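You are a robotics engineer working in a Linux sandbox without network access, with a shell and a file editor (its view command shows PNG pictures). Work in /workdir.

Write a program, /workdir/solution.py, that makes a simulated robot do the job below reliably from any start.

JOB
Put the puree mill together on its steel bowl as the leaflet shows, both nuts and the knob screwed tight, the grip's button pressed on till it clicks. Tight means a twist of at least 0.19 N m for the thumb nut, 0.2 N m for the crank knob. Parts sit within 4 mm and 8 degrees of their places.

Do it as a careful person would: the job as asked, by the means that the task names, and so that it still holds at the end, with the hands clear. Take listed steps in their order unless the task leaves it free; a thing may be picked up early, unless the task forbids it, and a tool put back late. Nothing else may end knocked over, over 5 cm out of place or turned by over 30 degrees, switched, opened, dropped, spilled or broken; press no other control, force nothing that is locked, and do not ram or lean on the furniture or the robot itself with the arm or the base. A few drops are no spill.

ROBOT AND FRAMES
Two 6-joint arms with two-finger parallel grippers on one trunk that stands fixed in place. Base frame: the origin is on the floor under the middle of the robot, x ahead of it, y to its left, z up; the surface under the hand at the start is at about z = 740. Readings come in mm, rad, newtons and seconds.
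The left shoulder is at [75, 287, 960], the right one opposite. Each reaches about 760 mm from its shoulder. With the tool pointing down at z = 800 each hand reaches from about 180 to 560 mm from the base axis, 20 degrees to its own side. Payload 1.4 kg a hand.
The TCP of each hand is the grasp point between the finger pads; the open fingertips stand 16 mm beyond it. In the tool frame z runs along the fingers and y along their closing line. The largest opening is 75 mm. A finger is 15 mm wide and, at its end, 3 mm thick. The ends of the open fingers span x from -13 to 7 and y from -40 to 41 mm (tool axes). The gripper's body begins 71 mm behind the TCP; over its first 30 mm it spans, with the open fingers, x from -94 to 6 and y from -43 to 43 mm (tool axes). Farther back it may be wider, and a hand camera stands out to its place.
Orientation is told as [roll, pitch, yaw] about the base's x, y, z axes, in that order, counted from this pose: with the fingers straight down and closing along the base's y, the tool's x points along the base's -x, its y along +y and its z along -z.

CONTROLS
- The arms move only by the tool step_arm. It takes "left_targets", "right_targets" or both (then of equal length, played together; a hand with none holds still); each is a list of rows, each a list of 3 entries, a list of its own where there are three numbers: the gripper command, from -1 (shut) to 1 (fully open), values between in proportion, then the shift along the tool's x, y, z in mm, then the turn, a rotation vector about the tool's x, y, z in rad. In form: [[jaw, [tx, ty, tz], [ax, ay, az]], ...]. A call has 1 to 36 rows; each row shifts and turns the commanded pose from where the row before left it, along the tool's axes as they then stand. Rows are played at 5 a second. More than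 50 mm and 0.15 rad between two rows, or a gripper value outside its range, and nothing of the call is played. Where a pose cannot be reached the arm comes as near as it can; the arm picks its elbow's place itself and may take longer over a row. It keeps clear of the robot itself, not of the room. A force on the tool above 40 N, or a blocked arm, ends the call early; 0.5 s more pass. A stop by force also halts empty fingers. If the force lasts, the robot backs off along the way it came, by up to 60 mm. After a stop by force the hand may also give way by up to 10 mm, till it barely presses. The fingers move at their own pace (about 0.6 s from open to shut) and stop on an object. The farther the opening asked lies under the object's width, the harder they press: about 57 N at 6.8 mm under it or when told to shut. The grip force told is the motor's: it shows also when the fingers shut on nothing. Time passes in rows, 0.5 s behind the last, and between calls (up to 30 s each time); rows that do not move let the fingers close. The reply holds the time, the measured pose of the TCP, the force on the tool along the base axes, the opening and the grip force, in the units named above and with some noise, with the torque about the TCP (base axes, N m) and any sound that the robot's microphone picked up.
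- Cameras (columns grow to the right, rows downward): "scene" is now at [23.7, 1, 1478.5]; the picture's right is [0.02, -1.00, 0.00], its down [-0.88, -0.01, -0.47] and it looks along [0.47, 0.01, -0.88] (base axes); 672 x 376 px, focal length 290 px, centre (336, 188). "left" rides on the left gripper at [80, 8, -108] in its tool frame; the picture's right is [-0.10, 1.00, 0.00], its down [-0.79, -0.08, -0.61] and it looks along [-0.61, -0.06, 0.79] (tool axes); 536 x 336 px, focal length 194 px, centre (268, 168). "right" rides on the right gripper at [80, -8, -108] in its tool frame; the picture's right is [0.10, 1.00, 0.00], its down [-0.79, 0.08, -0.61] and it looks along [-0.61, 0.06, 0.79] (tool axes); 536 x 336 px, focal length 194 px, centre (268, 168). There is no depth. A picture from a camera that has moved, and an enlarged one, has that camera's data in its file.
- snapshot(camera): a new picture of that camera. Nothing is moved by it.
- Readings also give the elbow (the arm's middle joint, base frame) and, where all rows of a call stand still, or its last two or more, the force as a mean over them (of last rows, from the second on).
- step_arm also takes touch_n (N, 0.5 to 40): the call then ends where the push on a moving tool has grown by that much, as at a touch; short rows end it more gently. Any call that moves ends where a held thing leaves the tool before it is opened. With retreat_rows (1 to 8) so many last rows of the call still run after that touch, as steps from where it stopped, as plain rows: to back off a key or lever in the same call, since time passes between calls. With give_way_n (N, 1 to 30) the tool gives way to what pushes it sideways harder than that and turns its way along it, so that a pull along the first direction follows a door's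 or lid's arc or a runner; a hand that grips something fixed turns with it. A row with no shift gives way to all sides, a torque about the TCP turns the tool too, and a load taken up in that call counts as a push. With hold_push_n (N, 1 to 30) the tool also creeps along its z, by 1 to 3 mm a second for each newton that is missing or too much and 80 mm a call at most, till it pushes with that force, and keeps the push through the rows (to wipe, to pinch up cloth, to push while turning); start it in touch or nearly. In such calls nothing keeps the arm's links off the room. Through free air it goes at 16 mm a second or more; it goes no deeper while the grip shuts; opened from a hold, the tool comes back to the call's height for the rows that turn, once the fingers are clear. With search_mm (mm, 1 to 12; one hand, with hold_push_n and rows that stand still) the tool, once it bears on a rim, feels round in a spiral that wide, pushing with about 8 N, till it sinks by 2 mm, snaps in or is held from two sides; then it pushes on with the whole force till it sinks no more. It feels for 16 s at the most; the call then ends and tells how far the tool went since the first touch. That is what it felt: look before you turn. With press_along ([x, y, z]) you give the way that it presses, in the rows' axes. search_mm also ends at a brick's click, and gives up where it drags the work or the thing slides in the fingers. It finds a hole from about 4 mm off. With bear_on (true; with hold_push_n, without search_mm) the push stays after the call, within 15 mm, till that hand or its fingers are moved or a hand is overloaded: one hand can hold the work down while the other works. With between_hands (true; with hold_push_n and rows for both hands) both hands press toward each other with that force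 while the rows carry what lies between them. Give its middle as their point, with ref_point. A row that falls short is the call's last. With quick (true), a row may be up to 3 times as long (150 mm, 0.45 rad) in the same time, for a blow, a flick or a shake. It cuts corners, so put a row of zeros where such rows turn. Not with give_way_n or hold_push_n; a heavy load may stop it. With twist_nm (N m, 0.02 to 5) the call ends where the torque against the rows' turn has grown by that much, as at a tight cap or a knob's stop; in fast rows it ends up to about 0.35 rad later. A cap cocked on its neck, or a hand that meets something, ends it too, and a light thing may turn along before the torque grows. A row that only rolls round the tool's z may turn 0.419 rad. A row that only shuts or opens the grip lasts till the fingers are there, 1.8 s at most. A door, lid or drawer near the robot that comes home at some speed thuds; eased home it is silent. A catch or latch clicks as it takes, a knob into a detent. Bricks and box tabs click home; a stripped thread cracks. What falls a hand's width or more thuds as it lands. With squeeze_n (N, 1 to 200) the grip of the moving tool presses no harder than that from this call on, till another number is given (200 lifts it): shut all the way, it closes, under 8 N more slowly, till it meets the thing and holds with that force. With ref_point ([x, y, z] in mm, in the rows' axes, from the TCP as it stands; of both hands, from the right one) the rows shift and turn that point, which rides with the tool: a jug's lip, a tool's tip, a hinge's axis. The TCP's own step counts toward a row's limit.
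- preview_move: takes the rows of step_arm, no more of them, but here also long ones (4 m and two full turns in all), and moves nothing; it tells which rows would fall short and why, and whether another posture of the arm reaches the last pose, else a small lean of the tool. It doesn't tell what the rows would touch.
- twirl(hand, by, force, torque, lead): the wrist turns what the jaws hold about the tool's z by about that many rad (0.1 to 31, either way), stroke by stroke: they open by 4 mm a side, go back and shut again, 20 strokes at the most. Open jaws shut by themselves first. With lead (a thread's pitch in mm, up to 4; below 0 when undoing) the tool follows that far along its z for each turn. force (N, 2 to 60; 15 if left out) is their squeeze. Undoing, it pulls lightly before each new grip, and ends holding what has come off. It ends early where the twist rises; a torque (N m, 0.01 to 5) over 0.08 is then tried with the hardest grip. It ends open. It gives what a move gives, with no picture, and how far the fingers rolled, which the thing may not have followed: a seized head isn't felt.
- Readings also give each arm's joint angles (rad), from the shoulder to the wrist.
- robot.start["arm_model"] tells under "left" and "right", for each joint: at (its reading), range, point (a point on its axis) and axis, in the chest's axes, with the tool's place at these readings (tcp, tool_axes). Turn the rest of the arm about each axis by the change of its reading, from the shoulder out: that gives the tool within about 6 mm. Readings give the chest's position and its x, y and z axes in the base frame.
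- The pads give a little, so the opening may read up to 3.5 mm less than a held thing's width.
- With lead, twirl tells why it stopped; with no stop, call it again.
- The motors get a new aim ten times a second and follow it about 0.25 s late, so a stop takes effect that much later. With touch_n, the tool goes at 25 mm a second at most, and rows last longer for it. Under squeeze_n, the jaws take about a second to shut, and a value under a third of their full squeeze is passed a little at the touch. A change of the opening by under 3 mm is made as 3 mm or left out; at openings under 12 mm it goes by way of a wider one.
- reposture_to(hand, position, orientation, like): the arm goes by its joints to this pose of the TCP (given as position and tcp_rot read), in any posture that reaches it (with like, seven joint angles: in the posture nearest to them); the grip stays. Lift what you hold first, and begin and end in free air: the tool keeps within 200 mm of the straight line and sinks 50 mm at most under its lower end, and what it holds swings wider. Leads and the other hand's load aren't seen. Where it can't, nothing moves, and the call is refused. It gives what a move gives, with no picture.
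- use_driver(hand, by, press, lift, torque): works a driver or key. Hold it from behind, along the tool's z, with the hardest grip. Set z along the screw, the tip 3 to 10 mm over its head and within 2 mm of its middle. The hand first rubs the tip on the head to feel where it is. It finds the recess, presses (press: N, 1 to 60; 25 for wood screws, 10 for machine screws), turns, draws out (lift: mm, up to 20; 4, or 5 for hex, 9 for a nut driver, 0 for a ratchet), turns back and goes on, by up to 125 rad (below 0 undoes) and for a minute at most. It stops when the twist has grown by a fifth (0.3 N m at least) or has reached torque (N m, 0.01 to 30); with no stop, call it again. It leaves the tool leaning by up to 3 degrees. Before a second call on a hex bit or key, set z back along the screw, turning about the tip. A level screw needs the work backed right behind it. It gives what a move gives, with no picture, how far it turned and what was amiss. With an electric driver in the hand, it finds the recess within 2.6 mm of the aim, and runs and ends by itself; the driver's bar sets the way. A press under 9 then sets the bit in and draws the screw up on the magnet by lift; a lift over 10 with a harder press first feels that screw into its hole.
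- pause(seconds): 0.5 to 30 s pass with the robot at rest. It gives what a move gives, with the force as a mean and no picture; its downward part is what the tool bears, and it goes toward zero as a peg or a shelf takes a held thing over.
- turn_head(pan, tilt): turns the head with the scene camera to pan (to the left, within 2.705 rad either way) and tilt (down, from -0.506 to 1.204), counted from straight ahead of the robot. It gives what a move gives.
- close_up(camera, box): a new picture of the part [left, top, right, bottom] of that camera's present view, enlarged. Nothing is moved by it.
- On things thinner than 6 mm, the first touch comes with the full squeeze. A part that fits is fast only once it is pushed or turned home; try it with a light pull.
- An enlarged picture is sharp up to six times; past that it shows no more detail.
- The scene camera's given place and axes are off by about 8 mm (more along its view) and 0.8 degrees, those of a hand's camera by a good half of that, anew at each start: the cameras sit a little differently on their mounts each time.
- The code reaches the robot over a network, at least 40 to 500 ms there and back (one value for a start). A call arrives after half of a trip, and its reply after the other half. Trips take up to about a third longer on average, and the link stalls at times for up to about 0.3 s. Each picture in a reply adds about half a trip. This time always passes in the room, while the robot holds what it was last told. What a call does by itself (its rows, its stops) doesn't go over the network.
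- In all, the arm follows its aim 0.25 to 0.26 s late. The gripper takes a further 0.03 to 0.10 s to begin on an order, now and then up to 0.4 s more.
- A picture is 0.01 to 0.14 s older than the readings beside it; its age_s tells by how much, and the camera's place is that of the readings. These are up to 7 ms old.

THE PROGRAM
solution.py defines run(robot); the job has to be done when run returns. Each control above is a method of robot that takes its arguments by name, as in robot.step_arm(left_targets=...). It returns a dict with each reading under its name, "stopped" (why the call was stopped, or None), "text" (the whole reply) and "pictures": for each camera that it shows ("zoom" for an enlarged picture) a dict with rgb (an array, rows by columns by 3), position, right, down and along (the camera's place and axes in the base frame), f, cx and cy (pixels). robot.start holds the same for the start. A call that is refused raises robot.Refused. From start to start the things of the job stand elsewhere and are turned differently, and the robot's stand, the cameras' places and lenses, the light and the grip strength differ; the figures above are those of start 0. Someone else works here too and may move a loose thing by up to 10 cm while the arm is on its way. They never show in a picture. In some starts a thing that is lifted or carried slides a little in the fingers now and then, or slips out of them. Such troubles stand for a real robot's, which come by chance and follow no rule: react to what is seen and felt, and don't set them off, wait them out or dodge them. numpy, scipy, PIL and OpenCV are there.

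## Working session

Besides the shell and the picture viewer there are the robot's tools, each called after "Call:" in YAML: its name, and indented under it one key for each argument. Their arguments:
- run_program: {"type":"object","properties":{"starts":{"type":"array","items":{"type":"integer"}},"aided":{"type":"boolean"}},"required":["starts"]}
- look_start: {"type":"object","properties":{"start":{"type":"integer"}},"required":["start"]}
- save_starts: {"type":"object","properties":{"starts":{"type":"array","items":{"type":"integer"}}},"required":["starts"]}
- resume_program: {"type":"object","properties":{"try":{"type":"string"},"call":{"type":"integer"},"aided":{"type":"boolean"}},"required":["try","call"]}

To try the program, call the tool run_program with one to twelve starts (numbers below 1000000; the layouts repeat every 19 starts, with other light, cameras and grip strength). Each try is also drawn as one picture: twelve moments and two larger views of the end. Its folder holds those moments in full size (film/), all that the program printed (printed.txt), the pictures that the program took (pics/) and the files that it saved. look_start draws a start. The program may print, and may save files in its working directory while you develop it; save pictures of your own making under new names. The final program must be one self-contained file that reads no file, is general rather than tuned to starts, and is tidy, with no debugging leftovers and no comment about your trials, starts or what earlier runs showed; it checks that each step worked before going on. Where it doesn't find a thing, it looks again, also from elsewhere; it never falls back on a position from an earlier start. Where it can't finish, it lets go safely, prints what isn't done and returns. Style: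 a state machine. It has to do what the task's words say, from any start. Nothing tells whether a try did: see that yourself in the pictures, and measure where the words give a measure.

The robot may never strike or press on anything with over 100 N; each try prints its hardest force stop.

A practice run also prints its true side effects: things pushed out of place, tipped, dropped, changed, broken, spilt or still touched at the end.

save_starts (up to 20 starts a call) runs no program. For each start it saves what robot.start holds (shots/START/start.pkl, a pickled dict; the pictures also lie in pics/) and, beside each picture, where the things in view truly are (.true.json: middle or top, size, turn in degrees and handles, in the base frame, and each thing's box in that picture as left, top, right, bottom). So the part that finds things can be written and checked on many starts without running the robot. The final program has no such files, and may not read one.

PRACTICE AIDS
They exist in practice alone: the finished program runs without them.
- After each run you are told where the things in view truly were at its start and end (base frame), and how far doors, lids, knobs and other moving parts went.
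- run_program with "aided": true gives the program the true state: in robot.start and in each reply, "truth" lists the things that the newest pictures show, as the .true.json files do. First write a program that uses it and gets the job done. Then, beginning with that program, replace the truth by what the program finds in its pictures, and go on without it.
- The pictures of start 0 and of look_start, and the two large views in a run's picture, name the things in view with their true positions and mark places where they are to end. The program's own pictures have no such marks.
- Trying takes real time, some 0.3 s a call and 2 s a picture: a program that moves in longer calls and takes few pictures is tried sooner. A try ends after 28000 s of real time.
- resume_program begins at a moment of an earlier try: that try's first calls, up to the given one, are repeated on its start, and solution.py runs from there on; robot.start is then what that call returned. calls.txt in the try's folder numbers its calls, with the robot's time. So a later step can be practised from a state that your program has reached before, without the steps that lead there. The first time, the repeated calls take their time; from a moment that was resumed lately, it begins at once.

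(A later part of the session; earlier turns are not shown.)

```bash
cd /workdir; cat src/70_plan.py src/80_skills.py
```

```text
# ---------------------------------------------------------------- planning

LIFT = 25.0
Transfer = collections.namedtuple("Transfer", "cost arm part grasp goal")


class Plan:
    """Where the mill is built, so that both arms reach it upright, and how each part gets there."""

    LEANS = np.array([0, 12, 24, -12, -24, 36, 46]) * DEG
    KEEP_OUT = (116, 86)

    def __init__(self, bench):
        self.bench = bench
        self.costs = {}
        self.station = None
        free = self.free_radii([thing for thing in bench.standing() if thing not in bench.parts])
        spots = [(x, y) for x in range(300, 421, 10) for y in range(-130, 131, 10) if free(x, y) > 76]
        for spot in sorted(spots, key=self.station_cost):
            self.station = upright(*spot)
            if all(self.can_fasten(part) for part in bench.parts if part.catch):
                return
        raise Setback("there is no place to build the mill")

    def free_radii(self, things):
        """A function that tells how far a spot is from these things and from the table's edges."""
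        free = self.bench.top.copy()
        for thing in things:
            cells = (thing.points()[:, :2] - TableMap.CORNER) / Overview.CELL
            cv2.fillConvexPoly(free, cv2.convexHull(cells[:, ::-1].astype(np.int32)), 0)
        radii = Overview.CELL * cv2.distanceTransform(free, cv2.DIST_L2, 5)
        return lambda x, y: radii[tuple(((x, y) - TableMap.CORNER) // Overview.CELL)]

    def distances(self, spot):
        return [norm(arm.kinematics.base[:2] - spot) for arm in self.bench.arms]

    @staticmethod
    def bar_yaw(spot):
        """The bar's direction at a station: sideways, but turned a little toward the farther arm."""
        return np.pi / 2 + (-DEG if spot[1] > 0 else DEG) * np.interp(abs(spot[1]), (20, 110), (20, 3))

    def blocks(self, part, spot):
        offsets = apply(inverse(upright(*spot, yaw=self.bar_yaw(spot))), part.points())[:, :2] / self.KEEP_OUT
        return part.name != "bowl" and not part.perched and norm(offsets).min() < 1

    def station_cost(self, spot):
        near, far = sorted(self.distances(spot))
        known = [part for part in self.bench.parts if part.pose is not None]
        clearing = sum(0.7 + part.radius / 40 for part in known if self.blocks(part, spot))
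        hand_overs = sum(all(norm((part.pose[:3, 3] - arm.kinematics.base)[:2]) > 560 for arm in self.fitters(part, spot))
                         for part in known)
        return clearing + 1.5 * hand_overs + norm(np.maximum([near - 385, far - 410, 330 - spot[0]], 0) / (20, 35, 20)) ** 2

    # ------------------------------------------------------------ places on the mill

    def fitters(self, part, spot=None):
        """The arms that may put the part on."""
        left, right = self.bench.arms
        near, far = (left, right) if (spot or self.station[:2, 3])[1] > 0 else (right, left)
        return {"left nut": [left], "right nut": [right], "knob": [near], "button": [far]}.get(part.name, [left, right])

    def expected(self, part):
        return part.pose if part.mounted else self.seat(part)

    def seat(self, part):
        """Where the part belongs.  The crank lies along the bar and points to the farther arm."""
        if part.host is None:
            return self.station
        things = self.bench.things
        seat = self.expected(things[part.host]) @ frame(position=part.place)
        if part.name == "hopper":
            return seat @ spun(self.bar_yaw(self.station[:2, 3]) - yaw_of(seat))
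        if part.name in ("paddle", "crank"):
            swing = yaw_of(self.expected(things["hopper"])) + np.pi * (self.station[1, 3] > 0) - yaw_of(seat)
            return seat @ spun(swing + np.pi / 2 if part.name == "paddle" else wrapped(swing, np.pi / 2))
        return seat

    def bodies_before(self, part):
        """The mill and the other things, as they will stand when it is the part's turn."""
        earlier = self.bench.parts[:self.bench.parts.index(part)]
        return [(one.shape, self.expected(one)) for one in earlier], self.bench.bodies(part, *earlier)

    def brace(self, part):
        """The pose and width of the grip by which the other hand steadies the mill while the part is fastened.

        It takes the lug on its side; for the knob it takes the bar, with the crank caught between the fingers.
        """
        (arm,) = self.fitters(part)
        hopper = self.expected(self.bench.things["hopper"]) @ spun(np.pi * (arm.side == "right"))
        if part.name == "knob":
            return hopper @ pinch((-36, 0, 70.5), 0, 72 * DEG), 26
        return hopper @ (pinch((-87, 0, 52), 0, 42 * DEG) if part.threaded else pinch((-85, 0, 54), 0, 54 * DEG)), 30

    def turning(self, arm, part, seat, roll):
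        """The tool's pose round a threaded part."""
        return pinch(seat[:3, 3] + part.tip_z * UP, bearing(seat[:3, 3] - arm.kinematics.base) + roll, 0)

    def stroke(self, part):
        """The rolls between which the hand can turn a threaded part without meeting anything."""
        (arm,), seat, (brace, width) = self.fitters(part), self.seat(part), self.brace(part)
        holder, bodies = self.bench.other(arm).balls(brace, width), sum(self.bodies_before(part), [])
        rolls = np.linspace(-1.85, 1.85, 38)

        def free(roll):
            pose = self.turning(arm, part, seat, roll)
            balls = arm.balls(pose, part.span)
            return arm.slack(shifted(pose, part.hover * UP)) > 0.08 and min(room(balls, bodies), gap_between(balls, holder)) > 3

        run = max((list(run) for is_free, run in itertools.groupby(rolls, free) if is_free), key=len, default=[0])
        return run[0], run[-1]

    def can_fasten(self, part):
        holder, (brace, width) = self.bench.other(*self.fitters(part)), self.brace(part)
        return all(holder.slack(pose) > 0.1 and room(holder.balls(pose, width), []) > 12
                   for pose in (brace, backed(brace, 40))) and (not part.threaded or np.ptp(self.stroke(part)) > 1.2)

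    def watch_poses(self, arm, poses):
        """From where the arm can watch the mill while the other one goes through these poses; the nearest first."""
        point, worker = self.expected(self.bench.parts[0])[:3, 3] + 150 * UP, self.bench.other(arm)
        taken = np.vstack([worker.loaded_balls(pose) for pose in poses])
        for lean, distance, aside in itertools.product((42, 28), range(335, 460, 30), (0, 12, 25, -15, 40)):
            yaw = bearing(point - arm.kinematics.base) - aside * DEG * SIDES[arm.side]
            pose = tool_pose((0, 0, 0), yaw, lean * DEG)
            eye = point + distance * unit(0.42 * UP - heading(yaw))
            pose = shifted(pose, eye - apply(pose, arm.mount[:3, 3]))
            balls = arm.balls(pose, FULL_OPENING)
            if arm.slack(pose) > 0.12 and min(room(balls, self.bench.bodies()), gap_between(balls, taken)) > 30:
                yield pose

    # ------------------------------------------------------------ grasps

    def hand_cost(self, arm, part, pose, grasp, mounting=False):
        """How awkward it is to grasp the part at this pose and to lift it; infinite if it can't be done.

        A part that is to be mounted later has to leave some room for where the mill will truly stand by then.
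        """
        tool = pose @ grasp
        key = (arm.side, part.name, mounting, *np.round(tool, 2).ravel(), round(yaw_of(pose) * part.period, 1))
        if key not in self.costs:
            rise = LIFT if on_table(pose) else part.hover
            doubt = mounting and on_table(pose) and part is not self.bench.next_part
            way = [tool, part.approach(tool), shifted(tool, rise * UP)]
            slack = min(arm.kinematics.slack(step) for step in way)
            gap = 0.0
            if slack > -0.2:
                give = arm.kinematics.give(tool, pose[:3, 3], part.weight)
                slack = min(arm.slack(step) for step in (*way[:2], nudged(way[2], -give))) - 0.03 * doubt
            if slack > 0.07:
                mill, others = self.bodies_before(part) if mounting else ([], self.bench.bodies(part))
                hands = [arm.balls(step, part.span) for step in way[:2]]
                balls = np.vstack([*hands, part.balls(shifted(pose, rise * UP))])
                swept = np.vstack([balls + (0, 0, up, 0) for up in range(0, 140, 15)])
                gap = min(room(swept, mill) - 10 * doubt, room(swept, others) - doubt, room(np.vstack(hands), []) - 8 - doubt,
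                          room(hands[0], [(part.shape, pose)]) + 3)
                if mounting and part.name == "button" and not on_table(pose):
                    gap = min(gap, gap_between(balls, self.bench.other(arm).balls(*self.brace(part))) - 10)
            self.costs[key] = 0.5 * max(9 - gap, 0) + 12 * max(0.25 - slack, 0) if gap > 3.5 else np.inf
            if gap > 3.5 and on_table(pose):
                eye = apply(way[1], arm.mount[:3, 3])
                self.costs[key] += 6 * np.mean(~in_sight(part.points(pose)[::5], eye, mill + others, 1)) ** 2
        return self.costs[key]

    def transfer(self, part, start, arms, goals, mounting=False):
        """The best way to bring the part from start to one of the goals, which come with costs; or None."""
        precise = mounting and part.host is not None
        leans = self.LEANS[:1 if part.threaded else 4] if precise else self.LEANS
        options = []
        for arm, lean in itertools.product(arms, leans):
            roll, liked = arm.kinematics.roll, -0.6 * SIDES[arm.side] * precise
            for grasp in part.grasps(lean):
                if arm.kinematics.slack(start @ grasp) > -0.2:
                    cost = 5 * abs(lean) + roll(start @ grasp) ** 2
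                    options += [Transfer(cost + extra + (1 + precise) * (roll(goal @ grasp) - liked) ** 2, arm, part, grasp, goal)
                                for extra, goal in goals]
        best = Transfer(25, *[None] * 4)
        for option in sorted(options, key=lambda one: one.cost):
            cost, arm, _, grasp, goal = option
            if cost >= best.cost:
                break
            for pose in (start, goal):
                if cost < best.cost:
                    cost += self.hand_cost(arm, part, pose, grasp, mounting)
            if cost < best.cost:
                best = option._replace(cost=cost)
        return best if best.arm else None

    def mounting(self, part, start):
        if part.name == "paddle":
            turns = [(4 * (quarter > 0), quarter * np.pi / 2) for quarter in range(4)]
        else:
            turns = [(0, yaw) for yaw in np.arange(0, 6.2, part.period or ALL_ROUND[1])]
        seat = self.seat(part)
        return self.transfer(part, start, self.fitters(part), [(extra, seat @ spun(yaw)) for extra, yaw in turns], True)

    def free_spots(self, part, wish, keep_out):
        """Some spots, well apart, where the part can be put down; the nearest to the wish first."""
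        free = self.free_radii(self.bench.standing(part))
        spots = [np.array((x, y)) for x in range(230, 600, 15) for y in range(-630, 631, 15)
                 if free(x, y) > part.radius + 24 and norm(self.station[:2, 3] - (x, y)) > keep_out]
        chosen = []
        for spot in sorted(spots, key=lambda one: norm(one - wish) - min(free(*one) - part.radius, 50)):
            if len(chosen) < 10 and all(norm(spot - other) > 45 for other in chosen):
                chosen.append(spot)
                yield spot

    def aside(self, arm, part):
        return self.free_spots(part, arm.kinematics.base[:2] + (340, 0), max(self.KEEP_OUT) + part.radius + 20)

    def relocation(self, part):
        """A move to where the part can be fetched from later, if need be into the other arm's reach; or None."""
        for arm in sorted(self.bench.arms, key=lambda one: (one not in self.fitters(part),
                                                            norm(one.kinematics.base - part.pose[:3, 3]))):
            if not self.transfer(part, part.pose, [arm], [(0, part.pose)]):
                continue
            final = arm in self.fitters(part)
            for spot in self.aside(arm, part) if final else self.free_spots(part, (300, -40 * SIDES[arm.side]), 0):
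                goals = []
                for goal in (upright(*spot, yaw=yaw) for yaw in ALL_ROUND[::2]):
                    if part.period or not goals:
                        onward = self.mounting(part, goal) if final else self.transfer(part, goal, self.fitters(part), [(0, goal)])
                    goals.append((onward.cost / 2 if onward else np.inf, goal))
                move = self.transfer(part, part.pose, [arm], goals)
                if move:
                    return move
        return None

    def next_transfer(self):
        """A move that clears the station or brings a part within reach, else the next mounting; and which it is."""
        self.costs.clear()
        loose = [part for part in self.bench.parts if not part.mounted]
        known = [part for part in loose if part.pose is not None]
        blockers = [part for part in known if not self.bench.mill and self.blocks(part, self.station[:2, 3])]
        stranded = (part for part in known if part not in blockers and not self.mounting(part, part.pose))
        for part in itertools.chain(blockers, stranded):
            if move := self.relocation(part):
                return move, False
        if blockers:
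            raise Setback(f"the {blockers[0].name} is in the way")
        if move := self.mounting(loose[0], loose[0].pose):
            return move, True
        raise Setback(f"the {loose[0].name} cannot be reached")


# ---------------------------------------------------------------- handwork

PITCH = 1.0
TIGHT, TIGHT_ENOUGH = 0.36, 0.27
RAISED = 5.0


def reach_for(bench, arm, part, grasp):
    """Brings the open fingers round the part, after a look at where it is now.

    Where the hand's camera can't make it out, the place counts once a new search has confirmed it.
    """
    arm.set_jaws(part.span)
    bench.make_way(arm, part.pose @ grasp)
    bench.travel(arm, part.approach(part.pose @ grasp), shake=True)
    seen = bench.measure(part, bench.close_ups([arm], part.points()), (3, 3, 0, 0, 0, 0.04), (7, 7, 0, 0, 0, 0.2))
    if not seen and (part.missed_at is None or norm(part.pose[:3, 3] - part.missed_at) > 4):
        part.pose, part.missed_at = None, part.pose[:3, 3]
        raise Setback(f"the {part.name} is not seen where it was")
    if norm(part.approach(part.pose @ grasp)[:2, 3] - arm.pose[:2, 3]) > 4:
        arm.shake_to(part.approach(part.pose @ grasp))
    bench.settle(arm, part.pose @ grasp, 1.8)


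def close_on(arm, part, grasp):
    arm.set_jaws(0)
    if not arm.grips(part.width):
        arm.set_jaws(part.span)
        arm.move(part.approach(part.pose @ grasp), pace=12)
        raise Setback(f"the fingers missed the {part.name}")
    arm.held, arm.hold = part, inverse(grasp)


def lift(arm, rise):
    pose, arm.load = arm.pose, arm.held.weight
    arm.move(pose, shifted(pose, rise * UP), pace=8)


def confirm_hold(arm):
    if not arm.grips(arm.held.width):
        raise Setback(f"the {arm.held.name} slipped")


def let_go(arm, rise):
    """Opens the fingers and lifts them off the part."""
    part, pose, arm.load = arm.held, arm.pose, 0.0
    part.pose, arm.held = pose @ arm.hold, None
    arm.move(pose, pace=4)
    arm.set_jaws(part.span)
    arm.move(arm.within_reach(shifted(pose, rise * UP)), pace=12)


def set_down(bench, arm, goal):
    part, tool = arm.held, goal @ inverse(arm.hold)
    bench.make_way(arm, tool)
    bench.travel(arm, shifted(tool, 20 * UP), shake=True)
    confirm_hold(arm)
    bench.locate_hand(arm)
    arm.move(shifted(tool, -4 * UP), pace=4)
    if arm.pose[2, 3] > tool[2, 3] + 7:
        arm.move(shifted(tool, LIFT * UP), pace=8)
        raise Setback(f"the {part.name} does not come down to the table")
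    let_go(arm, part.height - part.tip_z + 14)
    part.pose = goal


def wind(arm, pose, roll, sink=0.0, step=0.3, **options):
    """Turns the hand about the upright axis of the pose, to that roll, while it sinks a little."""
    start = pose @ inverse(arm.hold)
    offset = arm.kinematics.roll(start)
    first, last = arm.kinematics.roll(arm.pose) - offset, roll - offset
    shares = np.linspace(0, 1, int(abs(last - first) / step) + 2)[1:]
    return arm.move(*(shifted(pose, -share * sink * UP) @ spun(first + share * (last - first)) @ inverse(arm.hold)
                      for share in shares), spin=0.44, quick=True, **options)


def work_down(bench, arm, seat):
    """Lowers the held part with a light circling; returns whether it got home, or as far as its catch."""
    part, tool = arm.held, seat @ inverse(arm.hold)
    swing = {"crank": 1.2 * DEG, "bar": 0.3 * DEG}.get(part.name, 0.0)

    def height():
        return (arm.pose @ arm.hold)[2, 3] - seat[2, 3]

    def circle(top, bottom, rows, sway):
        command = arm.command_for(shifted(tool, bottom * UP)) @ arm.hold
        arm.play([shifted(command, rise * UP + sway * heading(1.5 * row)) @ spun(sway * swing * np.sin(0.6 * row)) @ inverse(arm.hold)
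                  for row, rise in enumerate(np.linspace(top - bottom, 0, rows))] + [command @ inverse(arm.hold)])

    aim = now = height()
    sways = [4.0, 3.2, 2.4]
    while True:
        top, aim = aim, max(now - (12 if now > part.entry - 14 or swing else 30), part.catch - 3)
        circle(top, aim, 12, 2.4)
        now = height()
        trace("down", round(aim, 1), round(now, 1))
        while now > max(aim + 3.5, part.catch + 1.5):
            bench.locate_hand(arm)
            now = height()
            trace("stuck", round(now, 1))
            if now < part.catch + 2.2 or not sways:
                return now < part.catch + 2.2
            aim = now - 6
            arm.move(shifted(tool, (now + 5) * UP), pace=4)
            circle(now + 2, aim, 30, sways.pop())
            now = height()
        if aim <= part.catch - 3:
            return True


def lower_disc(bench, arm, seat):
    """Stops a little short of the seat, so that the disc slides home by itself and isn't wedged in the cone."""
    arm.move(shifted(seat, 6 * UP) @ inverse(arm.hold), pace=5)
    return (arm.pose @ arm.hold)[2, 3] < seat[2, 3] + 16


def take_brace(bench, arm, pose, width):
    """Takes hold of the mill and raises that side of it off the bowl, on whose rim it would chatter during the work.

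    The fingers shut while the hand is already rising.
    """
    arm.opening = width + 20
    arm.shake_to(*arm.kinematics.sweep(arm.pose, backed(pose, 70))[::-2][::-1], backed(pose, 40))
    bench.locate_hand(arm)
    arm.brace = pose, width
    for _ in range(3):
        bench.settle(arm, shifted(pose, -5 * UP), 1.5)
        arm.opening = width + 12
        arm.play([shifted(arm.command, 21 * UP)], pace=7.1, shut_from=1)
        if arm.grips(width):
            return
        arm.set_jaws(width + 20)
    raise Setback(f"the {arm.side} hand has no hold on the mill")


def raise_brace(holder, rise):
    command = shifted(holder.command, rise * UP)
    holder.play([shifted(command, (2 - row / 4) * tremble(row)) for row in range(9)])


def trim_brace(bench, arm):
    """Follows the mill with the working hand's camera and keeps its held side a little raised; returns the views."""
    holder, hopper = bench.other(arm), bench.things["hopper"]
    for _ in range(4):
        views = bench.close_ups([arm], hopper.points())
        if not bench.measure(hopper, views, (2.5, 2.5, 1.5, 0.015, 0.015, 0.015), (7, 7, 3, 0.03, 0.03, 0.05)):
            raise Setback("the hopper is not seen where it was")
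        outward = unit((holder.pose - hopper.pose)[:3, 3] * (1, 1, 0))
        raised = hopper.pose[2, 3] - TABLE_Z - hopper.place[2] - 66 * hopper.pose[:3, 2] @ outward
        trace("raised", round(raised, 1), round(tilt_of(hopper.pose) / DEG, 1))
        if abs(raised - RAISED) < 2.5:
            return views
        raise_brace(holder, RAISED - raised)
    raise Setback("the mill does not follow the hand that holds it")


def leave_brace(bench, arm):
    if arm.brace:
        (pose, width), arm.brace, hopper = arm.brace, None, bench.things["hopper"]
        arm.set_jaws(width + 20)
        bench.place(hopper, upright(*hopper.pose[:2, 3], TABLE_Z + hopper.place[2], yaw_of(hopper.pose)))
        arm.move(backed(frame(pose[:3, :3], arm.pose[:3, 3]), 60), pace=12)


def tighten(arm, pose, last_roll, idle):
    """Turns on in small steps with the hardest grip; returns the greatest twist beyond that of idle turning."""
    arm.set_jaws(0)
    roll, twist = arm.kinematics.roll(arm.pose), 0.0
    while twist < TIGHT and roll > last_roll:
        roll -= 0.1 if twist > 0.1 else 0.25
        wind(arm, pose, max(roll, last_roll))
        twist = max(twist, arm.reading("wrist_torque")[2] - idle)
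        trace("tighten", round(roll, 2), arm.reading("wrist_torque")[2], round(idle, 2), change_between(arm.command, arm.read))
    return twist


def screw_down(bench, plan, arm):
    """Runs the held part down its thread stroke by stroke and tightens it; returns the twist reached."""
    part = arm.held
    low, high = plan.stroke(part)
    part.pose, arm.held, arm.load = frame(plan.seat(part)[:3, :3], (arm.pose @ arm.hold)[:3, 3]), None, 0.0
    idle, twist, seated = [], 0.0, False
    for stroke in range(int(2 * np.pi * (part.catch + 3) / PITCH / (high - low))):
        travel = PITCH * (high - low) / (2 * np.pi)
        if seated:
            twist = tighten(arm, part.pose, low, np.median(idle or [0.1]))
        else:
            arm.set_jaws(part.width - 5)
            seated = wind(arm, part.pose, low, travel, twist_nm=0.2)
            idle += [] if seated else [arm.reading("wrist_torque")[2]]
        trace("stroke", stroke, seated, round(arm.kinematics.roll(arm.pose), 2), arm.reading("wrist_torque")[2], arm.reading("gripper_width"), arm.reading("gripper_force"), arm.reply["stopped"])
        arm.set_jaws(part.span)
        if twist >= TIGHT_ENOUGH:
            return twist
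        part.pose = shifted(part.pose, -min(travel, max(part.pose[2, 3] - plan.seat(part)[2, 3], 0)) * UP)
        arm.hold = inverse(pinch(part.tip_z * UP, 0, 0))
        if stroke == 0:
            bench.locate_hand(arm)
        wind(arm, part.pose, high, step=0.4)
        if seated or stroke % 3 == 0:
            if not bench.measure(part, trim_brace(bench, arm), (1.5, 1.5, 0.7, 0, 0, 0), (4, 4, 2, 0, 0, 0)):
                raise Setback(f"the {part.name} is not on its thread")
            trace("nut", change_between(plan.seat(part), part.pose)[:3], (arm.pose @ arm.hold - part.pose)[:3, 3])
            if norm((arm.pose @ arm.hold - part.pose)[:3, 3]) > 2.5:
                arm.shake_to(part.pose @ spun(high - arm.kinematics.roll(part.pose @ inverse(arm.hold))) @ inverse(arm.hold))
    raise Setback(f"the {part.name} does not come tight")


def press_on(bench, arm, seat):
    """Pushes the held part straight down, harder and harder, till it clicks."""
    tool, clicked = seat @ inverse(arm.hold), False
    for push in range(8, 37, 7):
        raise_brace(bench.other(arm), 1.5)
        arm.load = -push
        arm.move(tool, pace=5)
        trace("press", push, arm.reading("ft_force"), change_between(tool, arm.pose), arm.reply.get("heard"))
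        if clicked := "click" in str(arm.reply.get("heard")):
            break
    arm.load = 0.0
    arm.move(tool, pace=10)
    return clicked
```

```bash
cd /workdir; cat src/90_machine.py src/40_fit.py
```

```text
# ---------------------------------------------------------------- the state machine

State = enum.Enum("State", "CALIBRATE SEARCH CHOOSE RELOCATE FETCH ALIGN BRACE INSERT SCREW PRESS CHECK RECOVER FINISH END")


class Assembly:
    """Each state is the method of its name, which returns the next state."""

    MOST_SETBACKS = 14
    MOST_RELOCATIONS = 30
    MOST_INSERTS = 4

    def __init__(self, robot):
        self.robot = robot
        self.bench = Bench(robot)
        self.plan = self.move = self.seat = None
        self.setbacks = self.relocations = self.inserts = 0
        self.fastened = set()

    def run(self, state=State.CALIBRATE):
        while state is not State.END:
            try:
                state = getattr(self, state.name.lower())()
            except (Setback, self.robot.Refused) as setback:
                print(f"Setback: {setback}.")
                self.setbacks += 1
                if self.setbacks > self.MOST_SETBACKS:
                    state = State.FINISH
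                elif state is not State.CALIBRATE:
                    state = State.RECOVER

    def calibrate(self):
        self.bench.adjust_map(self.bench.map_table())
        self.bench.survey()
        return State.SEARCH

    def search(self):
        """Looks with the hands' cameras for parts that the scene camera doesn't show."""
        bench = self.bench
        for arm, azimuth in itertools.product(bench.arms, (15, -20, -50)):
            missing = [part for part in bench.parts if part.pose is None]
            if missing:
                polar = (400, azimuth * DEG * SIDES[arm.side], 990, -0.4 * SIDES[arm.side], 0, -15 * DEG, 0)
                bench.travel(arm, arm.within_reach(arm.kinematics.from_polar(polar)))
                view = arm.look(bench.table)
                bench.take_stock(Overview(view, [view]), missing)
        if self.bench.next_part and self.bench.next_part.pose is None:
            raise Setback(f"the {self.bench.next_part.name} is nowhere to be seen")
        return State.CHOOSE

    def choose(self):
        if self.bench.next_part is None:
            return State.FINISH
        if self.bench.next_part.pose is None:
            return State.RECOVER
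        self.plan = self.plan or Plan(self.bench)
        self.move, mounting = self.plan.next_transfer()
        return State.FETCH if mounting else State.RELOCATE

    def relocate(self):
        _, arm, part, grasp, goal = self.move
        self.relocations += 1
        if self.relocations > self.MOST_RELOCATIONS:
            return State.FINISH
        self.reach()
        close_on(arm, part, grasp)
        lift(arm, part.hover if part.perched else LIFT)
        set_down(self.bench, arm, goal)
        return State.CHOOSE

    def fetch(self):
        _, arm, part, grasp, self.seat = self.move
        self.inserts = 0
        self.reach()
        offset = part.pose[:3, 3] - self.seat[:3, 3]
        caught = part.catch and norm(offset[:2]) < 4 and abs(offset[2]) < part.catch + 2
        if caught:
            take_brace(self.bench, self.bench.other(arm), *self.plan.brace(part))
        close_on(arm, part, grasp)
        if caught:
            return State.SCREW if part.threaded else State.PRESS
        lift(arm, max(part.hover - offset[2], 10) if part.perched else LIFT)
        if part.host is not None:
            return State.ALIGN
        set_down(self.bench, arm, self.seat)
        return State.CHECK

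    def post_watch(self, *visits):
        """Brings the idle hand to where it sees the work from the side; returns whether there is such a place.

        It keeps clear of the working hand, also where that visits the given poses.
        """
        _, arm, part, grasp, goal = self.move
        poses = [arm.pose, *visits] + [shifted(goal @ grasp, rise * UP) for rise in (0, part.hover, part.hover + 35)]
        if part.threaded and goal[2, 3] > TABLE_Z + 40:
            poses += [self.plan.turning(arm, part, goal, roll) for roll in np.linspace(*self.plan.stroke(part), 7)]
        watcher = self.bench.other(arm)
        for pose in self.plan.watch_poses(watcher, [arm.within_reach(pose) for pose in poses]):
            if norm(change_between(watcher.pose, pose) * (1, 1, 1, 200, 200, 200)) < 20:
                return True
            if way := self.bench.route(watcher, pose):
                watcher.move(*way, pace=45)
                watcher.set_jaws(FULL_OPENING)
                return True
        return False

    def reach(self):
        _, arm, part, grasp, _ = self.move
        if not self.post_watch(*(shifted(part.pose @ grasp, rise * UP) for rise in (0, 80, 160))):
            self.bench.park(self.bench.other(arm))
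        reach_for(self.bench, arm, part, grasp)

    def two_views(self, points):
        if not self.post_watch():
            raise Setback("the idle hand has no place to watch from")
        return self.bench.close_ups(self.bench.arms, points)

    def align(self):
        """Holds the part over its place and measures both with two cameras."""
        bench, (_, arm, part, _, _) = self.bench, self.move
        hover = shifted(self.seat, part.hover * UP) @ inverse(arm.hold)
        if self.inserts:
            arm.shake_to(hover, pace=8)
        else:
            bench.travel(arm, hover, shake=True)
        confirm_hold(arm)
        points = [part.points(arm.pose @ arm.hold), part.points(shifted(self.seat, (part.entry - 15) * UP))]
        views = self.two_views(np.vstack(points))
        if not bench.measure_hold(arm, views) or tilt_of(arm.pose @ arm.hold) > 15 * DEG:
            raise Setback(f"the {part.name} does not lie well in the fingers")
        self.find_seat(views, 0.5)
        return State.BRACE if part.catch else State.INSERT

    def find_seat(self, views, height_spread):
        part = self.move.part
        spin = yaw_of(self.seat) - yaw_of(self.plan.seat(part))
        spreads = (2, 2, height_spread, 0, 0, 0.02), (7, 7, height_spread, 0, 0, 0.2)
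        if not self.bench.measure(self.bench.things[part.host], views, *spreads):
            raise Setback(f"the {part.host} is not seen where it was")
        self.seat = self.plan.seat(part) @ spun(spin)

    def brace(self):
        """Winds the wrist up for screwing.  The idle hand steadies the mill, which shifts it a little."""
        bench, (_, arm, part, _, _) = self.bench, self.move
        if part.threaded:
            roll = self.plan.stroke(part)[1]
            wind(arm, shifted(self.seat, part.hover * UP), roll)
            self.seat = self.seat @ spun(roll - arm.kinematics.roll(self.seat @ inverse(arm.hold)))
        take_brace(bench, bench.other(arm), *self.plan.brace(part))
        self.find_seat(trim_brace(bench, arm), 0)
        return State.INSERT

    def insert(self):
        bench, (_, arm, part, _, _) = self.bench, self.move
        seat = self.seat
        bench.settle(arm, shifted(seat, (part.entry + 4.5) * UP) @ inverse(arm.hold), 1.0)
        home = (lower_disc if part.name == "disc" else work_down)(bench, arm, seat)
        confirm_hold(arm)
        if not home:
            self.inserts += 1
            arm.move(shifted(seat, part.hover * UP) @ inverse(arm.hold), pace=6)
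            leave_brace(bench, bench.other(arm))
            if self.inserts == self.MOST_INSERTS:
                raise Setback(f"the {part.name} does not go on")
            return State.ALIGN
        if part.catch:
            return State.SCREW if part.threaded else State.PRESS
        let_go(arm, self.clear_rise(part))
        part.pose = seat
        return State.CHECK

    @staticmethod
    def clear_rise(part):
        return max(part.hover, part.height + 14) - part.tip_z

    def screw(self):
        _, arm, part, _, _ = self.move
        try:
            print(f"The {part.name} is tightened with {screw_down(self.bench, self.plan, arm):.2f} N m.")
            self.fastened.add(part)
        finally:
            arm.held = part
            let_go(arm, self.clear_rise(part))
        leave_brace(self.bench, self.bench.other(arm))
        return State.CHECK

    def press(self):
        _, arm, part, _, _ = self.move
        if press_on(self.bench, arm, self.seat):
            print(f"The {part.name} clicked.")
            self.fastened.add(part)
        let_go(arm, self.clear_rise(part))
        leave_brace(self.bench, self.bench.other(arm))
        return State.CHECK

    def find_hopper(self):
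        """Follows the mill if the work has shifted it."""
        hopper = self.bench.things["hopper"]
        if not self.bench.measure(hopper, self.two_views(hopper.points()), (2, 2, 0.5, 0, 0, 0.02), (9, 9, 0.5, 0, 0, 0.3)):
            raise Setback("the hopper is not seen where it was")

    def check(self):
        """Looks whether the part that was let go sits in its place."""
        bench, part = self.bench, self.move.part
        if part.host and part.host != "bowl":
            self.find_hopper()
        seat = self.plan.seat(part)
        if part.period == np.pi and abs(wrapped(yaw_of(part.pose) - yaw_of(seat))) > np.pi / 2:
            part.pose = part.pose @ spun(np.pi)
        part.pose = upright(*part.pose[:3, 3], yaw_of(part.pose))
        views = self.two_views(part.points())
        free = np.array([1, 1, 1, 1, 1, 1] if part.host else [1, 1, 0, 0, 0, 0])
        if not bench.measure(part, views, free * (2.5, 2.5, 2.5, 0.015, 0.015, 0.04), free * (6, 6, 6, 0.05, 0.05, 0.08)):
            part.pose = None
            raise Setback(f"the {part.name} is not on the mill")
        offset = part.pose[:3, 3] - seat[:3, 3]
        trace("check", part.name, offset, round(tilt_of(part.pose) / DEG, 1), round(wrapped(yaw_of(part.pose) - yaw_of(seat)) / DEG, 1))
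        if norm(offset[:2]) > (6 if part.host else 15) or abs(offset[2]) > 2.2 or tilt_of(part.pose) > 5 * DEG:
            self.fastened.discard(part)
            raise Setback(f"the {part.name} is not home")
        if part.catch and part not in self.fastened:
            raise Setback(f"the {part.name} is not fast")
        part.pose = upright(*part.pose[:2, 3], seat[2, 3] + offset[2] / 3, yaw_of(part.pose))
        part.mounted = True
        print(f"The {part.name} is in place.")
        return State.CHOOSE

    def free_hands(self):
        """Puts down what is still held and brings both arms out of the way."""
        for arm in self.bench.arms:
            if arm.held and arm.reading("gripper_width") < 2:
                arm.held.pose, arm.held, arm.load = None, None, 0.0
            if arm.held and self.is_on_its_seat(arm):
                let_go(arm, self.clear_rise(arm.held))
        for arm in self.bench.arms:
            leave_brace(self.bench, arm)
        for arm in self.bench.arms:
            if arm.held:
                self.put_aside(arm)
        for arm in sorted(self.bench.arms, key=lambda one: -abs(one.pose[1, 3])):
            self.bench.park(arm)

    def is_on_its_seat(self, arm):
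        offset = (arm.pose @ arm.hold)[:3, 3] - self.plan.seat(arm.held)[:3, 3]
        return arm.held.host and norm(offset[:2]) < 4 and offset[2] < arm.held.entry - 4

    def put_aside(self, arm):
        part = arm.held
        for spot in self.plan.aside(arm, part):
            goal = min((upright(*spot, yaw=yaw) for yaw in ALL_ROUND),
                       key=lambda pose: abs(arm.kinematics.roll(pose @ inverse(arm.hold))))
            if self.plan.hand_cost(arm, part, goal, inverse(arm.hold)) < np.inf:
                set_down(self.bench, arm, goal)
                return
        raise Setback(f"there is no place to put the {part.name} down")

    def recover(self):
        self.free_hands()
        self.bench.picture_scene()
        self.bench.survey()
        return State.SEARCH

    def finish(self):
        try:
            self.free_hands()
        except (Setback, self.robot.Refused) as setback:
            print(f"The hands may not be clear: {setback}.")
        missing = [part.name for part in self.bench.parts if not part.mounted]
        print(f"Not done: {', '.join(missing)}." if missing else "The mill is assembled.")
        return State.END


def run(robot):
    Assembly(robot).run()
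# ---------------------------------------------------------------- fitting shapes to pictures

class EdgeTrack:
    """The edges of some bodies as one view shows them, and the picture's edges near them."""

    def __init__(self, view, bodies, others=()):
        eye = view.pose[:3, 3]
        points, tangents = [], []
        for shape, pose in bodies:
            local_points, local_tangents = shape.edges_from(apply(inverse(pose), eye))
            points.append(apply(pose, local_points))
            tangents.append(local_tangents @ pose[:3, :3].T)
        points, tangents = np.vstack(points), np.vstack(tangents)
        keep = view.shows(view.project(points), 3) & ((points - eye) @ view.pose[:3, 2] > 20)
        keep[keep] = in_sight(points[keep], eye, [*bodies, *others])
        self.view, self.points, self.tangents = view, points[keep], tangents[keep]
        self.scale = view.f / max(np.median((points - eye) @ view.pose[:3, 2]), 30)
        self.pixels = self.normals = self.offsets = self.strengths = None

    def place(self, motion):
        points = apply(motion, self.points)
        self.pixels = self.view.project(points)
        along = unit(self.view.project(points + 0.1 * self.tangents @ motion[:3, :3].T) - self.pixels)
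        self.normals = along[:, ::-1] * (1, -1)

    def shift_scores(self, motion, step, radius):
        """How much edge the points meet under each shift in the picture, by up to radius steps of so many pixels."""
        self.place(motion)
        maps, size = self.view.edge_maps(step, radius), 2 * radius + 1
        sectors = np.round(np.arctan2(self.normals[:, 1], self.normals[:, 0]) / (np.pi / 8)).astype(int) % 8
        cells = np.round((self.pixels + 0.5) / step - 0.5).astype(int)
        inside = np.flatnonzero(np.all((cells >= 0) & (cells + size <= maps[0].shape[::-1]), axis=1))
        stride = len(inside) // 250 + 1
        scores = np.zeros((size, size), np.float32)
        for sector, (col, row) in zip(sectors[inside[::stride]].tolist(), cells[inside[::stride]].tolist()):
            scores += maps[sector][row:row + size, col:col + size]
        return scores * stride

    def scan(self, motion, radius):
        """Notes the picture's edges that cross each point's normal within so many pixels."""
        self.place(motion)
        steps = np.arange(-np.ceil(radius) - 2, np.ceil(radius) + 2.1, 0.5)
        along = self.normals[:, ::-1] * (1, -1)
        lines = []
        for side in (-1.5, 0, 1.5):
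            spots = ((self.pixels + side * along)[:, None] + self.normals[:, None] * steps[:, None]).astype(np.float32)
            lines.append(cv2.remap(self.view.smooth, spots, None, cv2.INTER_CUBIC, borderMode=cv2.BORDER_REPLICATE))
        colours = np.mean(lines, axis=0)
        slope = norm(colours[:, 2:] - colours[:, :-2])
        crosswise = norm(lines[2] - lines[0])[:, 2:-2] / 3
        before, at, after = slope[:, :-2], slope[:, 1:-1], slope[:, 2:]
        peaks = (at >= before) & (at > after) & (at > 0.4 * ndimage.maximum_filter1d(at, 13, axis=1))
        self.offsets = steps[2:-2] + 0.5 * np.clip(peak_offset(before, at, after), -1, 1)
        self.strengths = peaks * edge_strength(np.maximum(at - 1.5 * crosswise, 0), colours[:, 2:-2].mean(axis=2))

    def travel(self, motion):
        return np.sum((self.view.project(apply(motion, self.points)) - self.pixels) * self.normals, axis=1)

    def pull(self, motion, tolerance):
        """For each point, the way to its likeliest edge in pixels and how much that counts."""
        gaps = self.offsets - self.travel(motion)[:, None]
        weights = self.strengths * np.exp(-0.5 * (gaps / tolerance) ** 2)
        best = (np.arange(len(gaps)), weights.argmax(axis=1))
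        return gaps[best], weights[best]


class Fit:
    """The pose at which a group of shapes best matches the edges in some views.

    shapes are (shape, pose within the group); spread gives the expected error of the guess along and about
    its own axes; others are bodies that may be in the way.
    """

    EDGE_NOISE = 1.5

    def __init__(self, shapes, guess, views, spread, others=()):
        self.shapes, self.guess, self.views, self.others = shapes, guess, views, others
        self.spread = np.maximum(spread, 1e-6)
        self.change = np.zeros(6)
        self.score, self.seen = 0.0, 0
        self.covariance = np.diag(self.spread ** 2)
        self.refine(self.search())

    @property
    def pose(self):
        return self.pose_at(self.change)

    def pose_at(self, change):
        return self.guess @ frame(turn(change[3:]), change[:3])

    def tracks(self):
        bodies = [(shape, self.pose @ place) for shape, place in self.shapes]
        tracks = [EdgeTrack(view, bodies, self.others) for view in self.views]
        return [track for track in tracks if len(track.points) >= 8], inverse(self.pose)

    def search(self):
        """Tries poses on a grid that spans twice the spread; returns the grid's pitch."""
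        size = max(norm(apply(place, shape.points)).max() for shape, place in self.shapes)
        pitch = float(np.clip(size / 50, 0.7, 2.0))
        steps = np.array([pitch] * 3 + [2 * pitch / size] * 3)
        marks = [step * np.arange(-count, count + 1) for step, count in zip(steps, np.round(2 * self.spread / steps))]
        shifts = np.array(list(itertools.product(*marks[:3])))
        best, best_change, tracks = 0.0, self.change, None
        for rotation in itertools.product(*marks[3:]):
            if tracks is None or norm(rotation - self.change[3:]) > 0.35:
                self.change = np.r_[0, 0, 0, rotation]
                tracks, back = self.tracks()
            motion = self.pose_at(np.r_[0, 0, 0, rotation]) @ back
            total = np.zeros(len(shifts))
            for track in tracks:
                step = max(1, round(pitch * track.scale))
                radius = int(norm(shifts[0]) * track.scale / step / 4 + 1) * 5
                middle = apply(motion, track.points.mean(axis=0))
                cells = (track.view.project(middle + shifts @ self.guess[:3, :3].T) - track.view.project(middle)) / step
                total += ndimage.map_coordinates(track.shift_scores(motion, step, radius), radius + cells.T[::-1], order=1)
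            total *= 1 - 0.02 * (norm(shifts / self.spread[:3]) ** 2 + norm(rotation / self.spread[3:]) ** 2)
            if total.max() > best:
                best, best_change = total.max(), np.r_[shifts[total.argmax()], rotation]
        self.change = best_change
        return pitch

    def refine(self, tolerance):
        for stage in ((1.0, 1.0, 0.7, 0.7, 0.5, 0.35), (0.25, 0.1, 0.0, 0.0)):
            tracks, back = self.tracks()
            if not tracks:
                return
            for track in tracks:
                track.scan(np.eye(4), 2.5 * (0.8 + stage[0] * tolerance * track.scale))
            for share in stage:
                weights = self.improve(tracks, back, share * tolerance)
        self.score, self.seen = weights.mean(), len(weights)

    def improve(self, tracks, back, tolerance):
        """One weighted least-squares step toward the edges."""
        information, gradient = np.eye(6), -self.change / self.spread
        motion, all_weights = self.pose @ back, []
        for track in tracks:
            gaps, weights = track.pull(motion, 0.8 + tolerance * track.scale)
            slopes = np.column_stack([track.travel(self.pose_at(self.change + step) @ back)
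                                      for step in np.diag(1e-3 * self.spread)])
            slopes = (slopes - track.travel(motion)[:, None]) / (1e-3 * self.EDGE_NOISE)
            information += slopes.T @ (slopes * weights[:, None])
            gradient += slopes.T @ (gaps * weights) / self.EDGE_NOISE
            all_weights.append(weights)
        self.change = self.change + np.linalg.solve(information, gradient) * self.spread
        self.covariance = np.linalg.inv(information) * np.outer(self.spread, self.spread)
        return np.concatenate(all_weights)
```

```bash
cd /workdir; cat src/45_census.py; cat dev/harness.py; cat dev/ed.py dev/tr.sh; cat solution.py; ls dev runs
```

```text
# ---------------------------------------------------------------- finding things on the table

class Overview:
    """What one camera shows on the table, from a wide picture and enlarged tiles of it."""

    CELL = 2

    def __init__(self, wide, tiles):
        self.wide, self.tiles, self.eye = wide, tiles, wide.pose[:3, 3]
        rgb, covered = wide.from_above(TableMap.CORNER, TableMap.SHAPE)
        for tile in tiles:
            sharp, inside = tile.from_above(TableMap.CORNER, TableMap.SHAPE)
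            rgb[inside] = sharp[inside]
        logs = log_colours(rgb)[::self.CELL, ::self.CELL]
        self.green = covered[::self.CELL, ::self.CELL] & (greenness(logs) > 0.07) & (logs[..., 1] > logs[..., 0])
        patches = ndimage.label(ndimage.binary_opening(ndimage.median_filter(self.green, 3), iterations=3))[0]
        bare = patches == 1 + np.argmax(np.bincount(patches.ravel(), minlength=2)[1:])
        self.top = np.zeros(bare.shape, np.uint8)
        if bare.any():
            cv2.fillConvexPoly(self.top, cv2.convexHull(cv2.findNonZero(bare.astype(np.uint8))), 1)
        self.colours = self.sort_colours(logs, bare)
        self.unexplained = cv2.erode(self.top, np.ones((11, 11), np.uint8))
        self.bodies = []

    @staticmethod
    def sort_colours(logs, bare):
        """A mask for each colour, judged against the table's own colour nearby."""
        sums = np.dstack([logs, np.ones(bare.shape, np.float32)]) * bare[..., None]
        sums = cv2.blur(sums, (91, 91)) + 0.05 * cv2.blur(sums, (401, 401))
        table = sums[..., :3] / (sums[..., 3:] + 1e-9)
        light = (logs - table).mean(axis=2)
        warm, yellow = -np.moveaxis(np.diff(logs - table), 2, 0)
        neutral = (warm - yellow > 0.13) & (warm < 0.3) & (yellow < 0)
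        return {"white": neutral & (light > 0.1), "steel": neutral & (light > -0.6), "black": neutral & (light < -0.5),
                "red": (warm > 0.7) & (yellow < 0.4), "brass": (warm > 0.2) & (yellow > 0.5),
                "wood": (np.abs(warm - 0.42) < 0.15) & (np.abs(yellow - 0.23) < 0.15)}

    def outline(self, points):
        """The polygon of cells, as columns and rows, that a body with these points hides."""
        drop = np.maximum(self.eye[2] - points[:, 2:], 30)
        spots = self.eye + (points - self.eye) * (self.eye[2] - TABLE_Z) / drop
        return cv2.convexHull(np.round((spots[:, :2] - TableMap.CORNER)[:, ::-1] / self.CELL).astype(np.int32))[:, 0]

    def account_for(self, shape, pose):
        self.bodies.append((shape, pose))
        outline = self.outline(apply(pose, shape.points))
        cv2.polylines(cv2.fillConvexPoly(self.unexplained, outline, 0), [outline], True, 0, 2)

    def hides(self, part, pose):
        others = [body for body in self.bodies if norm(body[1][:3, 3] - pose[:3, 3]) > 15]
        return in_sight(part.points(pose), self.eye, others, 2).mean() < 0.8

    def match_outline(self, part, pose, evidence, box, area):
        """Shifts the pose to where the part's outline covers most evidence in the box; returns score and pose."""
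        outline = self.outline(apply(pose, part.face))
        low = outline.min(axis=0) - 4
        size = (outline.max(axis=0) + 5 - low)[::-1]
        inside = cv2.fillConvexPoly(np.zeros(size, np.float32), outline - low, 1)
        band = cv2.dilate(inside, None, iterations=4) - cv2.dilate(inside, None)
        first = np.maximum([span.start for span in box] - size // 2, 0)
        last = [span.stop for span in box] + size // 2
        scores = cv2.filter2D(evidence[first[0]:last[0], first[1]:last[1]], -1,
                              inside / area - 0.5 * band / band.sum(), borderType=cv2.BORDER_CONSTANT)
        cells = first + np.unravel_index(scores.argmax(), scores.shape) - low[::-1] - size // 2
        scale = self.CELL * (1 - part.face[:, 2].min() / (self.eye[2] - TABLE_Z))
        return scores.max(), shifted(pose, np.r_[scale * cells, 0])

    def likely_poses(self, part, z):
        """Where the part may stand, going by its colour and outline; the likeliest first."""
        own = self.colours[part.colour] & (self.unexplained > 0)
        evidence = np.pad(own.astype(np.float32) - self.green, (0, 150))
        found = []
        for box in ndimage.find_objects(ndimage.label(ndimage.binary_closing(own, iterations=2))[0]):
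            pose = upright(*(TableMap.CORNER + [self.CELL * (span.start + span.stop) / 2 for span in box]), z)
            area = cv2.contourArea(self.outline(apply(pose, part.face))) + 20
            if own[box].sum() < 0.06 * area:
                continue
            for yaws in np.arange(0, part.period or 0.1, 15 * DEG), np.linspace(-1, 1, 7) * 9 * DEG:
                score, pose = max((self.match_outline(part, pose @ spun(yaw), evidence, box, area)
                                   for yaw in yaws), key=lambda match: match[0])
            found.append((score, pose))
        found.sort(key=lambda match: -match[0])
        poses = []
        for score, pose in found:
            if score > 0.5 * found[0][0] and all(norm(pose[:2, 3] - other[:2, 3]) > part.radius for other in poses):
                poses.append(pose)
        trace("likely", part.name, [round(float(score), 2) for score, _ in found[:4]])
        return poses[:3]

    def views_of(self, points):
        shares = [tile.shows(tile.project(points), 5).mean() for tile in self.tiles]
        if max(shares) == 1:
            return [self.tiles[np.argmax(shares)]]
        return [tile for tile, share in zip(self.tiles, shares) if share > 0.1] if sum(shares) > 0.8 else [self.wide]

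    def find(self, part, z=TABLE_Z):
        """The pose at which the part stands on the table, or None."""
        middle = frame(position=(-24 if part.name == "crank" else 0, 0, 0))
        reach = 1.5 + 0.04 * part.radius
        spread = (reach, reach, 0, 0, 0, part.period * (0.25 if part.period > np.pi else 0.03))
        fits = [Fit([(part.shape, middle)], pose @ inverse(middle), self.views_of(part.points(pose)), spread, self.bodies)
                for pose in self.likely_poses(part, z)]
        trace("find", part.name, [(round(float(fit.score), 2), fit.seen) for fit in fits])
        fits = [fit for fit in fits if part.matches(fit)]
        return max(fits, key=lambda fit: fit.score).pose @ middle if fits else None


"""Practice harness: logs, overlays, checkpoints."""
from lib import *
import traceback,builtins
NAMES={'mill bowl':'bowl','mill hopper':'hopper','sieve disc':'disc','mill paddle':'paddle','mill spring':'spring','thrust collar':'collar','cross bar':'bar','mill crank':'crank','wooden grip':'grip','grip button':'button','crank knob':'knob','thumb nut':'nut','bar rest':'rest'}
class Rec:
    def __init__(s,robot,base=0): s.r=robot;s.start=robot.start;s.Refused=robot.Refused;s.n=base;s.t=robot.start['time'];s.log=[];s.truth={};s.note(robot.start)
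    def note(s,r):
        if r.get('truth'):
            new={}
            for t in r['truth']: new.setdefault(NAMES.get(t['name'],t['name']),[]).append(t)
            s.truth.update(new)
    def __getattr__(s,n):
        def f(**k):
            r=getattr(s.r,n)(**k);s.n+=1;s.t=r.get('time',s.t);s.note(r)
            s.log.append((s.n,n,k,{a:b for a,b in r.items() if a!='pictures'}))
            if r.get('heard'): mill.trace('HEARD',r['heard'])
            return r
        return f
View.__getstate__=lambda v:{k:x for k,x in v.__dict__.items() if k not in('smooth','edge_cache')}
View.__setstate__=lambda v,d:v.__dict__.update(d,edge_cache={})
def shapes(things): return {**{n:t.shape for n,t in things.items()},'FINGER':FINGER,'PALM':PALM,'TRUNK':TRUNK[0]}
_big={}
def dump(obj,A,name):
    ids={id(s):n for n,s in shapes(A.bench.things).items()};ids[id(A.robot)]='robot'
    for o in (A.bench.table,A.bench.tiles):
        if o is None: continue
        if id(o) not in _big: _big[id(o)]=(o,os.path.abspath(f'ck/big{A.robot.n}_{len(_big)}.pkl'));pickle.dump(o,open(_big[id(o)][1],'wb'))
        ids[id(o)]=_big[id(o)][1]
    class Pk(pickle.Pickler):
        def persistent_id(s,o): return ids.get(id(o))
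    with open(name,'wb') as f: Pk(f).dump(obj)
def undump(name,robot=None):
    d=shapes(make_things())
    for k,v in d.items(): v.name=k
    d['robot']=robot
    class Up(pickle.Unpickler):
        def persistent_load(s,i): return d[i] if i in d else d.setdefault(i,pickle.load(open(os.path.dirname(name)+'/'+os.path.basename(i),'rb')))
    return Up(open(name,'rb')).load()
def rundir(run): return glob.glob('/workdir/runs/%03d_*'%int(run))[0]
def tr(A,name,near):
    ts=A.robot.truth.get(name.split()[-1],[])
    if not ts: return ''
    t=min(ts,key=lambda t:norm(np.array(t['centre'])-near[:3,3]));return f"T{t['centre'][:2]} z{t['foot_top_z']} yaw{t['yaw']} tilt{t['tilt']}"
def harness(most=0,resume=None,stop=None):
    def run(robot):
        os.makedirs('ck',exist_ok=True);rec=Rec(robot);f=open('trace.txt','w',buffering=1)
        mill.trace=lambda *a:builtins.print(f'{rec.n} {rec.t:.0f}',*a,file=f)
        def say(*a):
            mill.trace('##',*a)
            if 'in place' not in a[0]: builtins.print(f'[{rec.n} t{rec.t:.0f}]',*a)
        mill.print=say;state=State.CALIBRATE
        if resume and rec.t>1:
            rec.n=resume[1];state,A=undump(glob.glob(resume[0]+f'/ck/s{resume[1]:04d}_*.pkl')[0],rec)
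        else: A=Assembly(rec)
        Assembly.MOST_SETBACKS=most+A.setbacks
        for st in State:
            if st is State.END: continue
            def wrap(st=st,g=getattr(Assembly,st.name.lower())):
                def h(a):
                    m=a.move;mill.trace('==',st.name,*((m.arm.side,m.part.name) if m and st.name not in('CHOOSE','SEARCH','RECOVER') else ()),
                        *((round(m.cost,1),m.arm.kinematics.to_polar(m.part.pose@m.grasp),m.arm.kinematics.to_polar(m.goal@m.grasp)) if st.name in('FETCH','RELOCATE') else ()))
                    if st.name not in('CALIBRATE',) and not glob.glob(f'ck/s{rec.n:04d}_*'): dump((st,a),a,f'ck/s{rec.n:04d}_{st.name}.pkl')
                    if st is State.FINISH and a.bench.next_part or stop and stop(a,st): return State.END
                    return g(a)
                return h
            setattr(Assembly,st.name.lower(),wrap())
        _init=Fit.__init__;fits=[]
        def init(s,*a,**k): _init(s,*a,**k);fits.append(s);del fits[:-2]
        Fit.__init__=init
        _m,_h=Bench.measure,Bench.measure_hold
        def measure(b,part,views,*sp):
            before=part.pose;fits.clear();ok=_m(b,part,views,*sp)
            mill.trace('measure',part.name,ok,[(round(float(x.score),2),x.seen) for x in fits],show(change_between(before,part.pose)),part.pose[:3,3],round(yaw_of(part.pose)/DEG,1),tr(A,part.name,part.pose))
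            dump(list(fits),A,f'ck/f{rec.n:04d}_{part.name.replace(" ","")}.pkl');return ok
        def measure_hold(b,arm,views):
            before=arm.pose@arm.hold;fits.clear();ok=_h(b,arm,views);now=arm.pose@arm.hold
            mill.trace('hold',arm.held.name,ok,[(round(float(x.score),2),x.seen) for x in fits],show(change_between(before,now)),now[:3,3],round(yaw_of(now)/DEG,1),tr(A,arm.held.name,now))
            dump(list(fits),A,f'ck/f{rec.n:04d}_hold.pkl');return ok
        Bench.measure,Bench.measure_hold=measure,measure_hold
        _l=Arm.look
        def look(arm,table):
            p=arm.pose;v=_l(arm,table);mill.trace('look',arm.side,len(v.matched[0]) if v.matched else 'NOMATCH',show(change_between(p,arm.pose)));return v
        Arm.look=look
        _g=Arm.grips
        def grips(arm,w): r=_g(arm,w);mill.trace('grips',arm.side,r,w,arm.reading('gripper_width'),arm.reading('gripper_force'));return r
        Arm.grips=grips
        try: A.run(state)
        except Exception: builtins.print(traceback.format_exc()[-900:])
        builtins.print(f'end call {rec.n} t{rec.t:.0f} mounted {len(A.bench.mill)} cpu {time.process_time():.0f}')
        pickle.dump(rec.log,open('log.pkl','wb'))
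    return run
def sub(p,*pairs):
    import glob
    p=glob.glob('/workdir/src/%s*'%p)[0];s=open(p).read()
    for a,b in pairs:
        assert s.count(a)==1,(p,a,s.count(a))
        s=s.replace(a,b)
    open(p,'w').write(s)
def between(p,a,b,new):
    import glob
    p=glob.glob('/workdir/src/%s*'%p)[0];s=open(p).read()
    assert s.count(a)==1,(a,s.count(a));i=s.index(a);j=s.index(b,i+1) if b else len(s)
    open(p,'w').write(s[:i]+new+s[j:])
# tr.sh 033/22 from to
awk -v a=$2 -v b=$3 '$1>=a && $1<=b' /workdir/runs/$(echo $1 | sed 's,/,_start,')/trace.txt | grep -v "likely\|find \|fingers${4:+\\|$4}" | sed -E 's/ +/ /g; s/\[ /[/g' | cut -c1-200
import sys; sys.path.insert(0,'/workdir/dev')
from harness import *
run=harness(most=2)
dev:
__pycache__
a.txt
b.txt
base.py
calls.py
ed.py
fitview.py
harness.py
hist.py
k2.py
k3.py
kicks.py
lay20.pkl
lay21.pkl
lay22.pkl
lay23.pkl
lay24.pkl
lay25.pkl
lay26.pkl
lay27.pkl
lay28.pkl
lay29.pkl
lay30.pkl
lay31.pkl
lay32.pkl
lay33.pkl
lay34.pkl
lay35.pkl
lay36.pkl
lay37.pkl
lay38.pkl
lib.py
mill.py
mock.py
mocks.sh
old
pics.py
prep.py
sag.py
t1.py
tr.sh
why.py
xp.py

runs:
002_start0
003_start0
004_start0
005_start0
006_start0
007_start0
008_start0
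009_start0
010_start0
011_start0
012_start0
013_start0
014_start0
015_start0
016_start0
017_start0
018_start0
019_start0
020_start0
021_start0
022_start0
023_start0
024_start20
024_start21
024_start22
024_start23
025_start24
025_start25
025_start26
025_start27
025_start28
025_start29
025_start30
025_start31
025_start32
025_start33
025_start34
025_start35
026_start36
026_start37
026_start38
027_start23
028_start22
028_start25
028_start32
028_start38
029_start32
030_start32
031_start32
032_start32
033_start22
033_start25
033_start29
033_start38
034_start25
035_start25
036_start25
037_start25
038_start25
039_start25
039_start38
039_start44
039_start57
040_start25
041_start25
042_start25
042_start32
042_start34
042_start38
```

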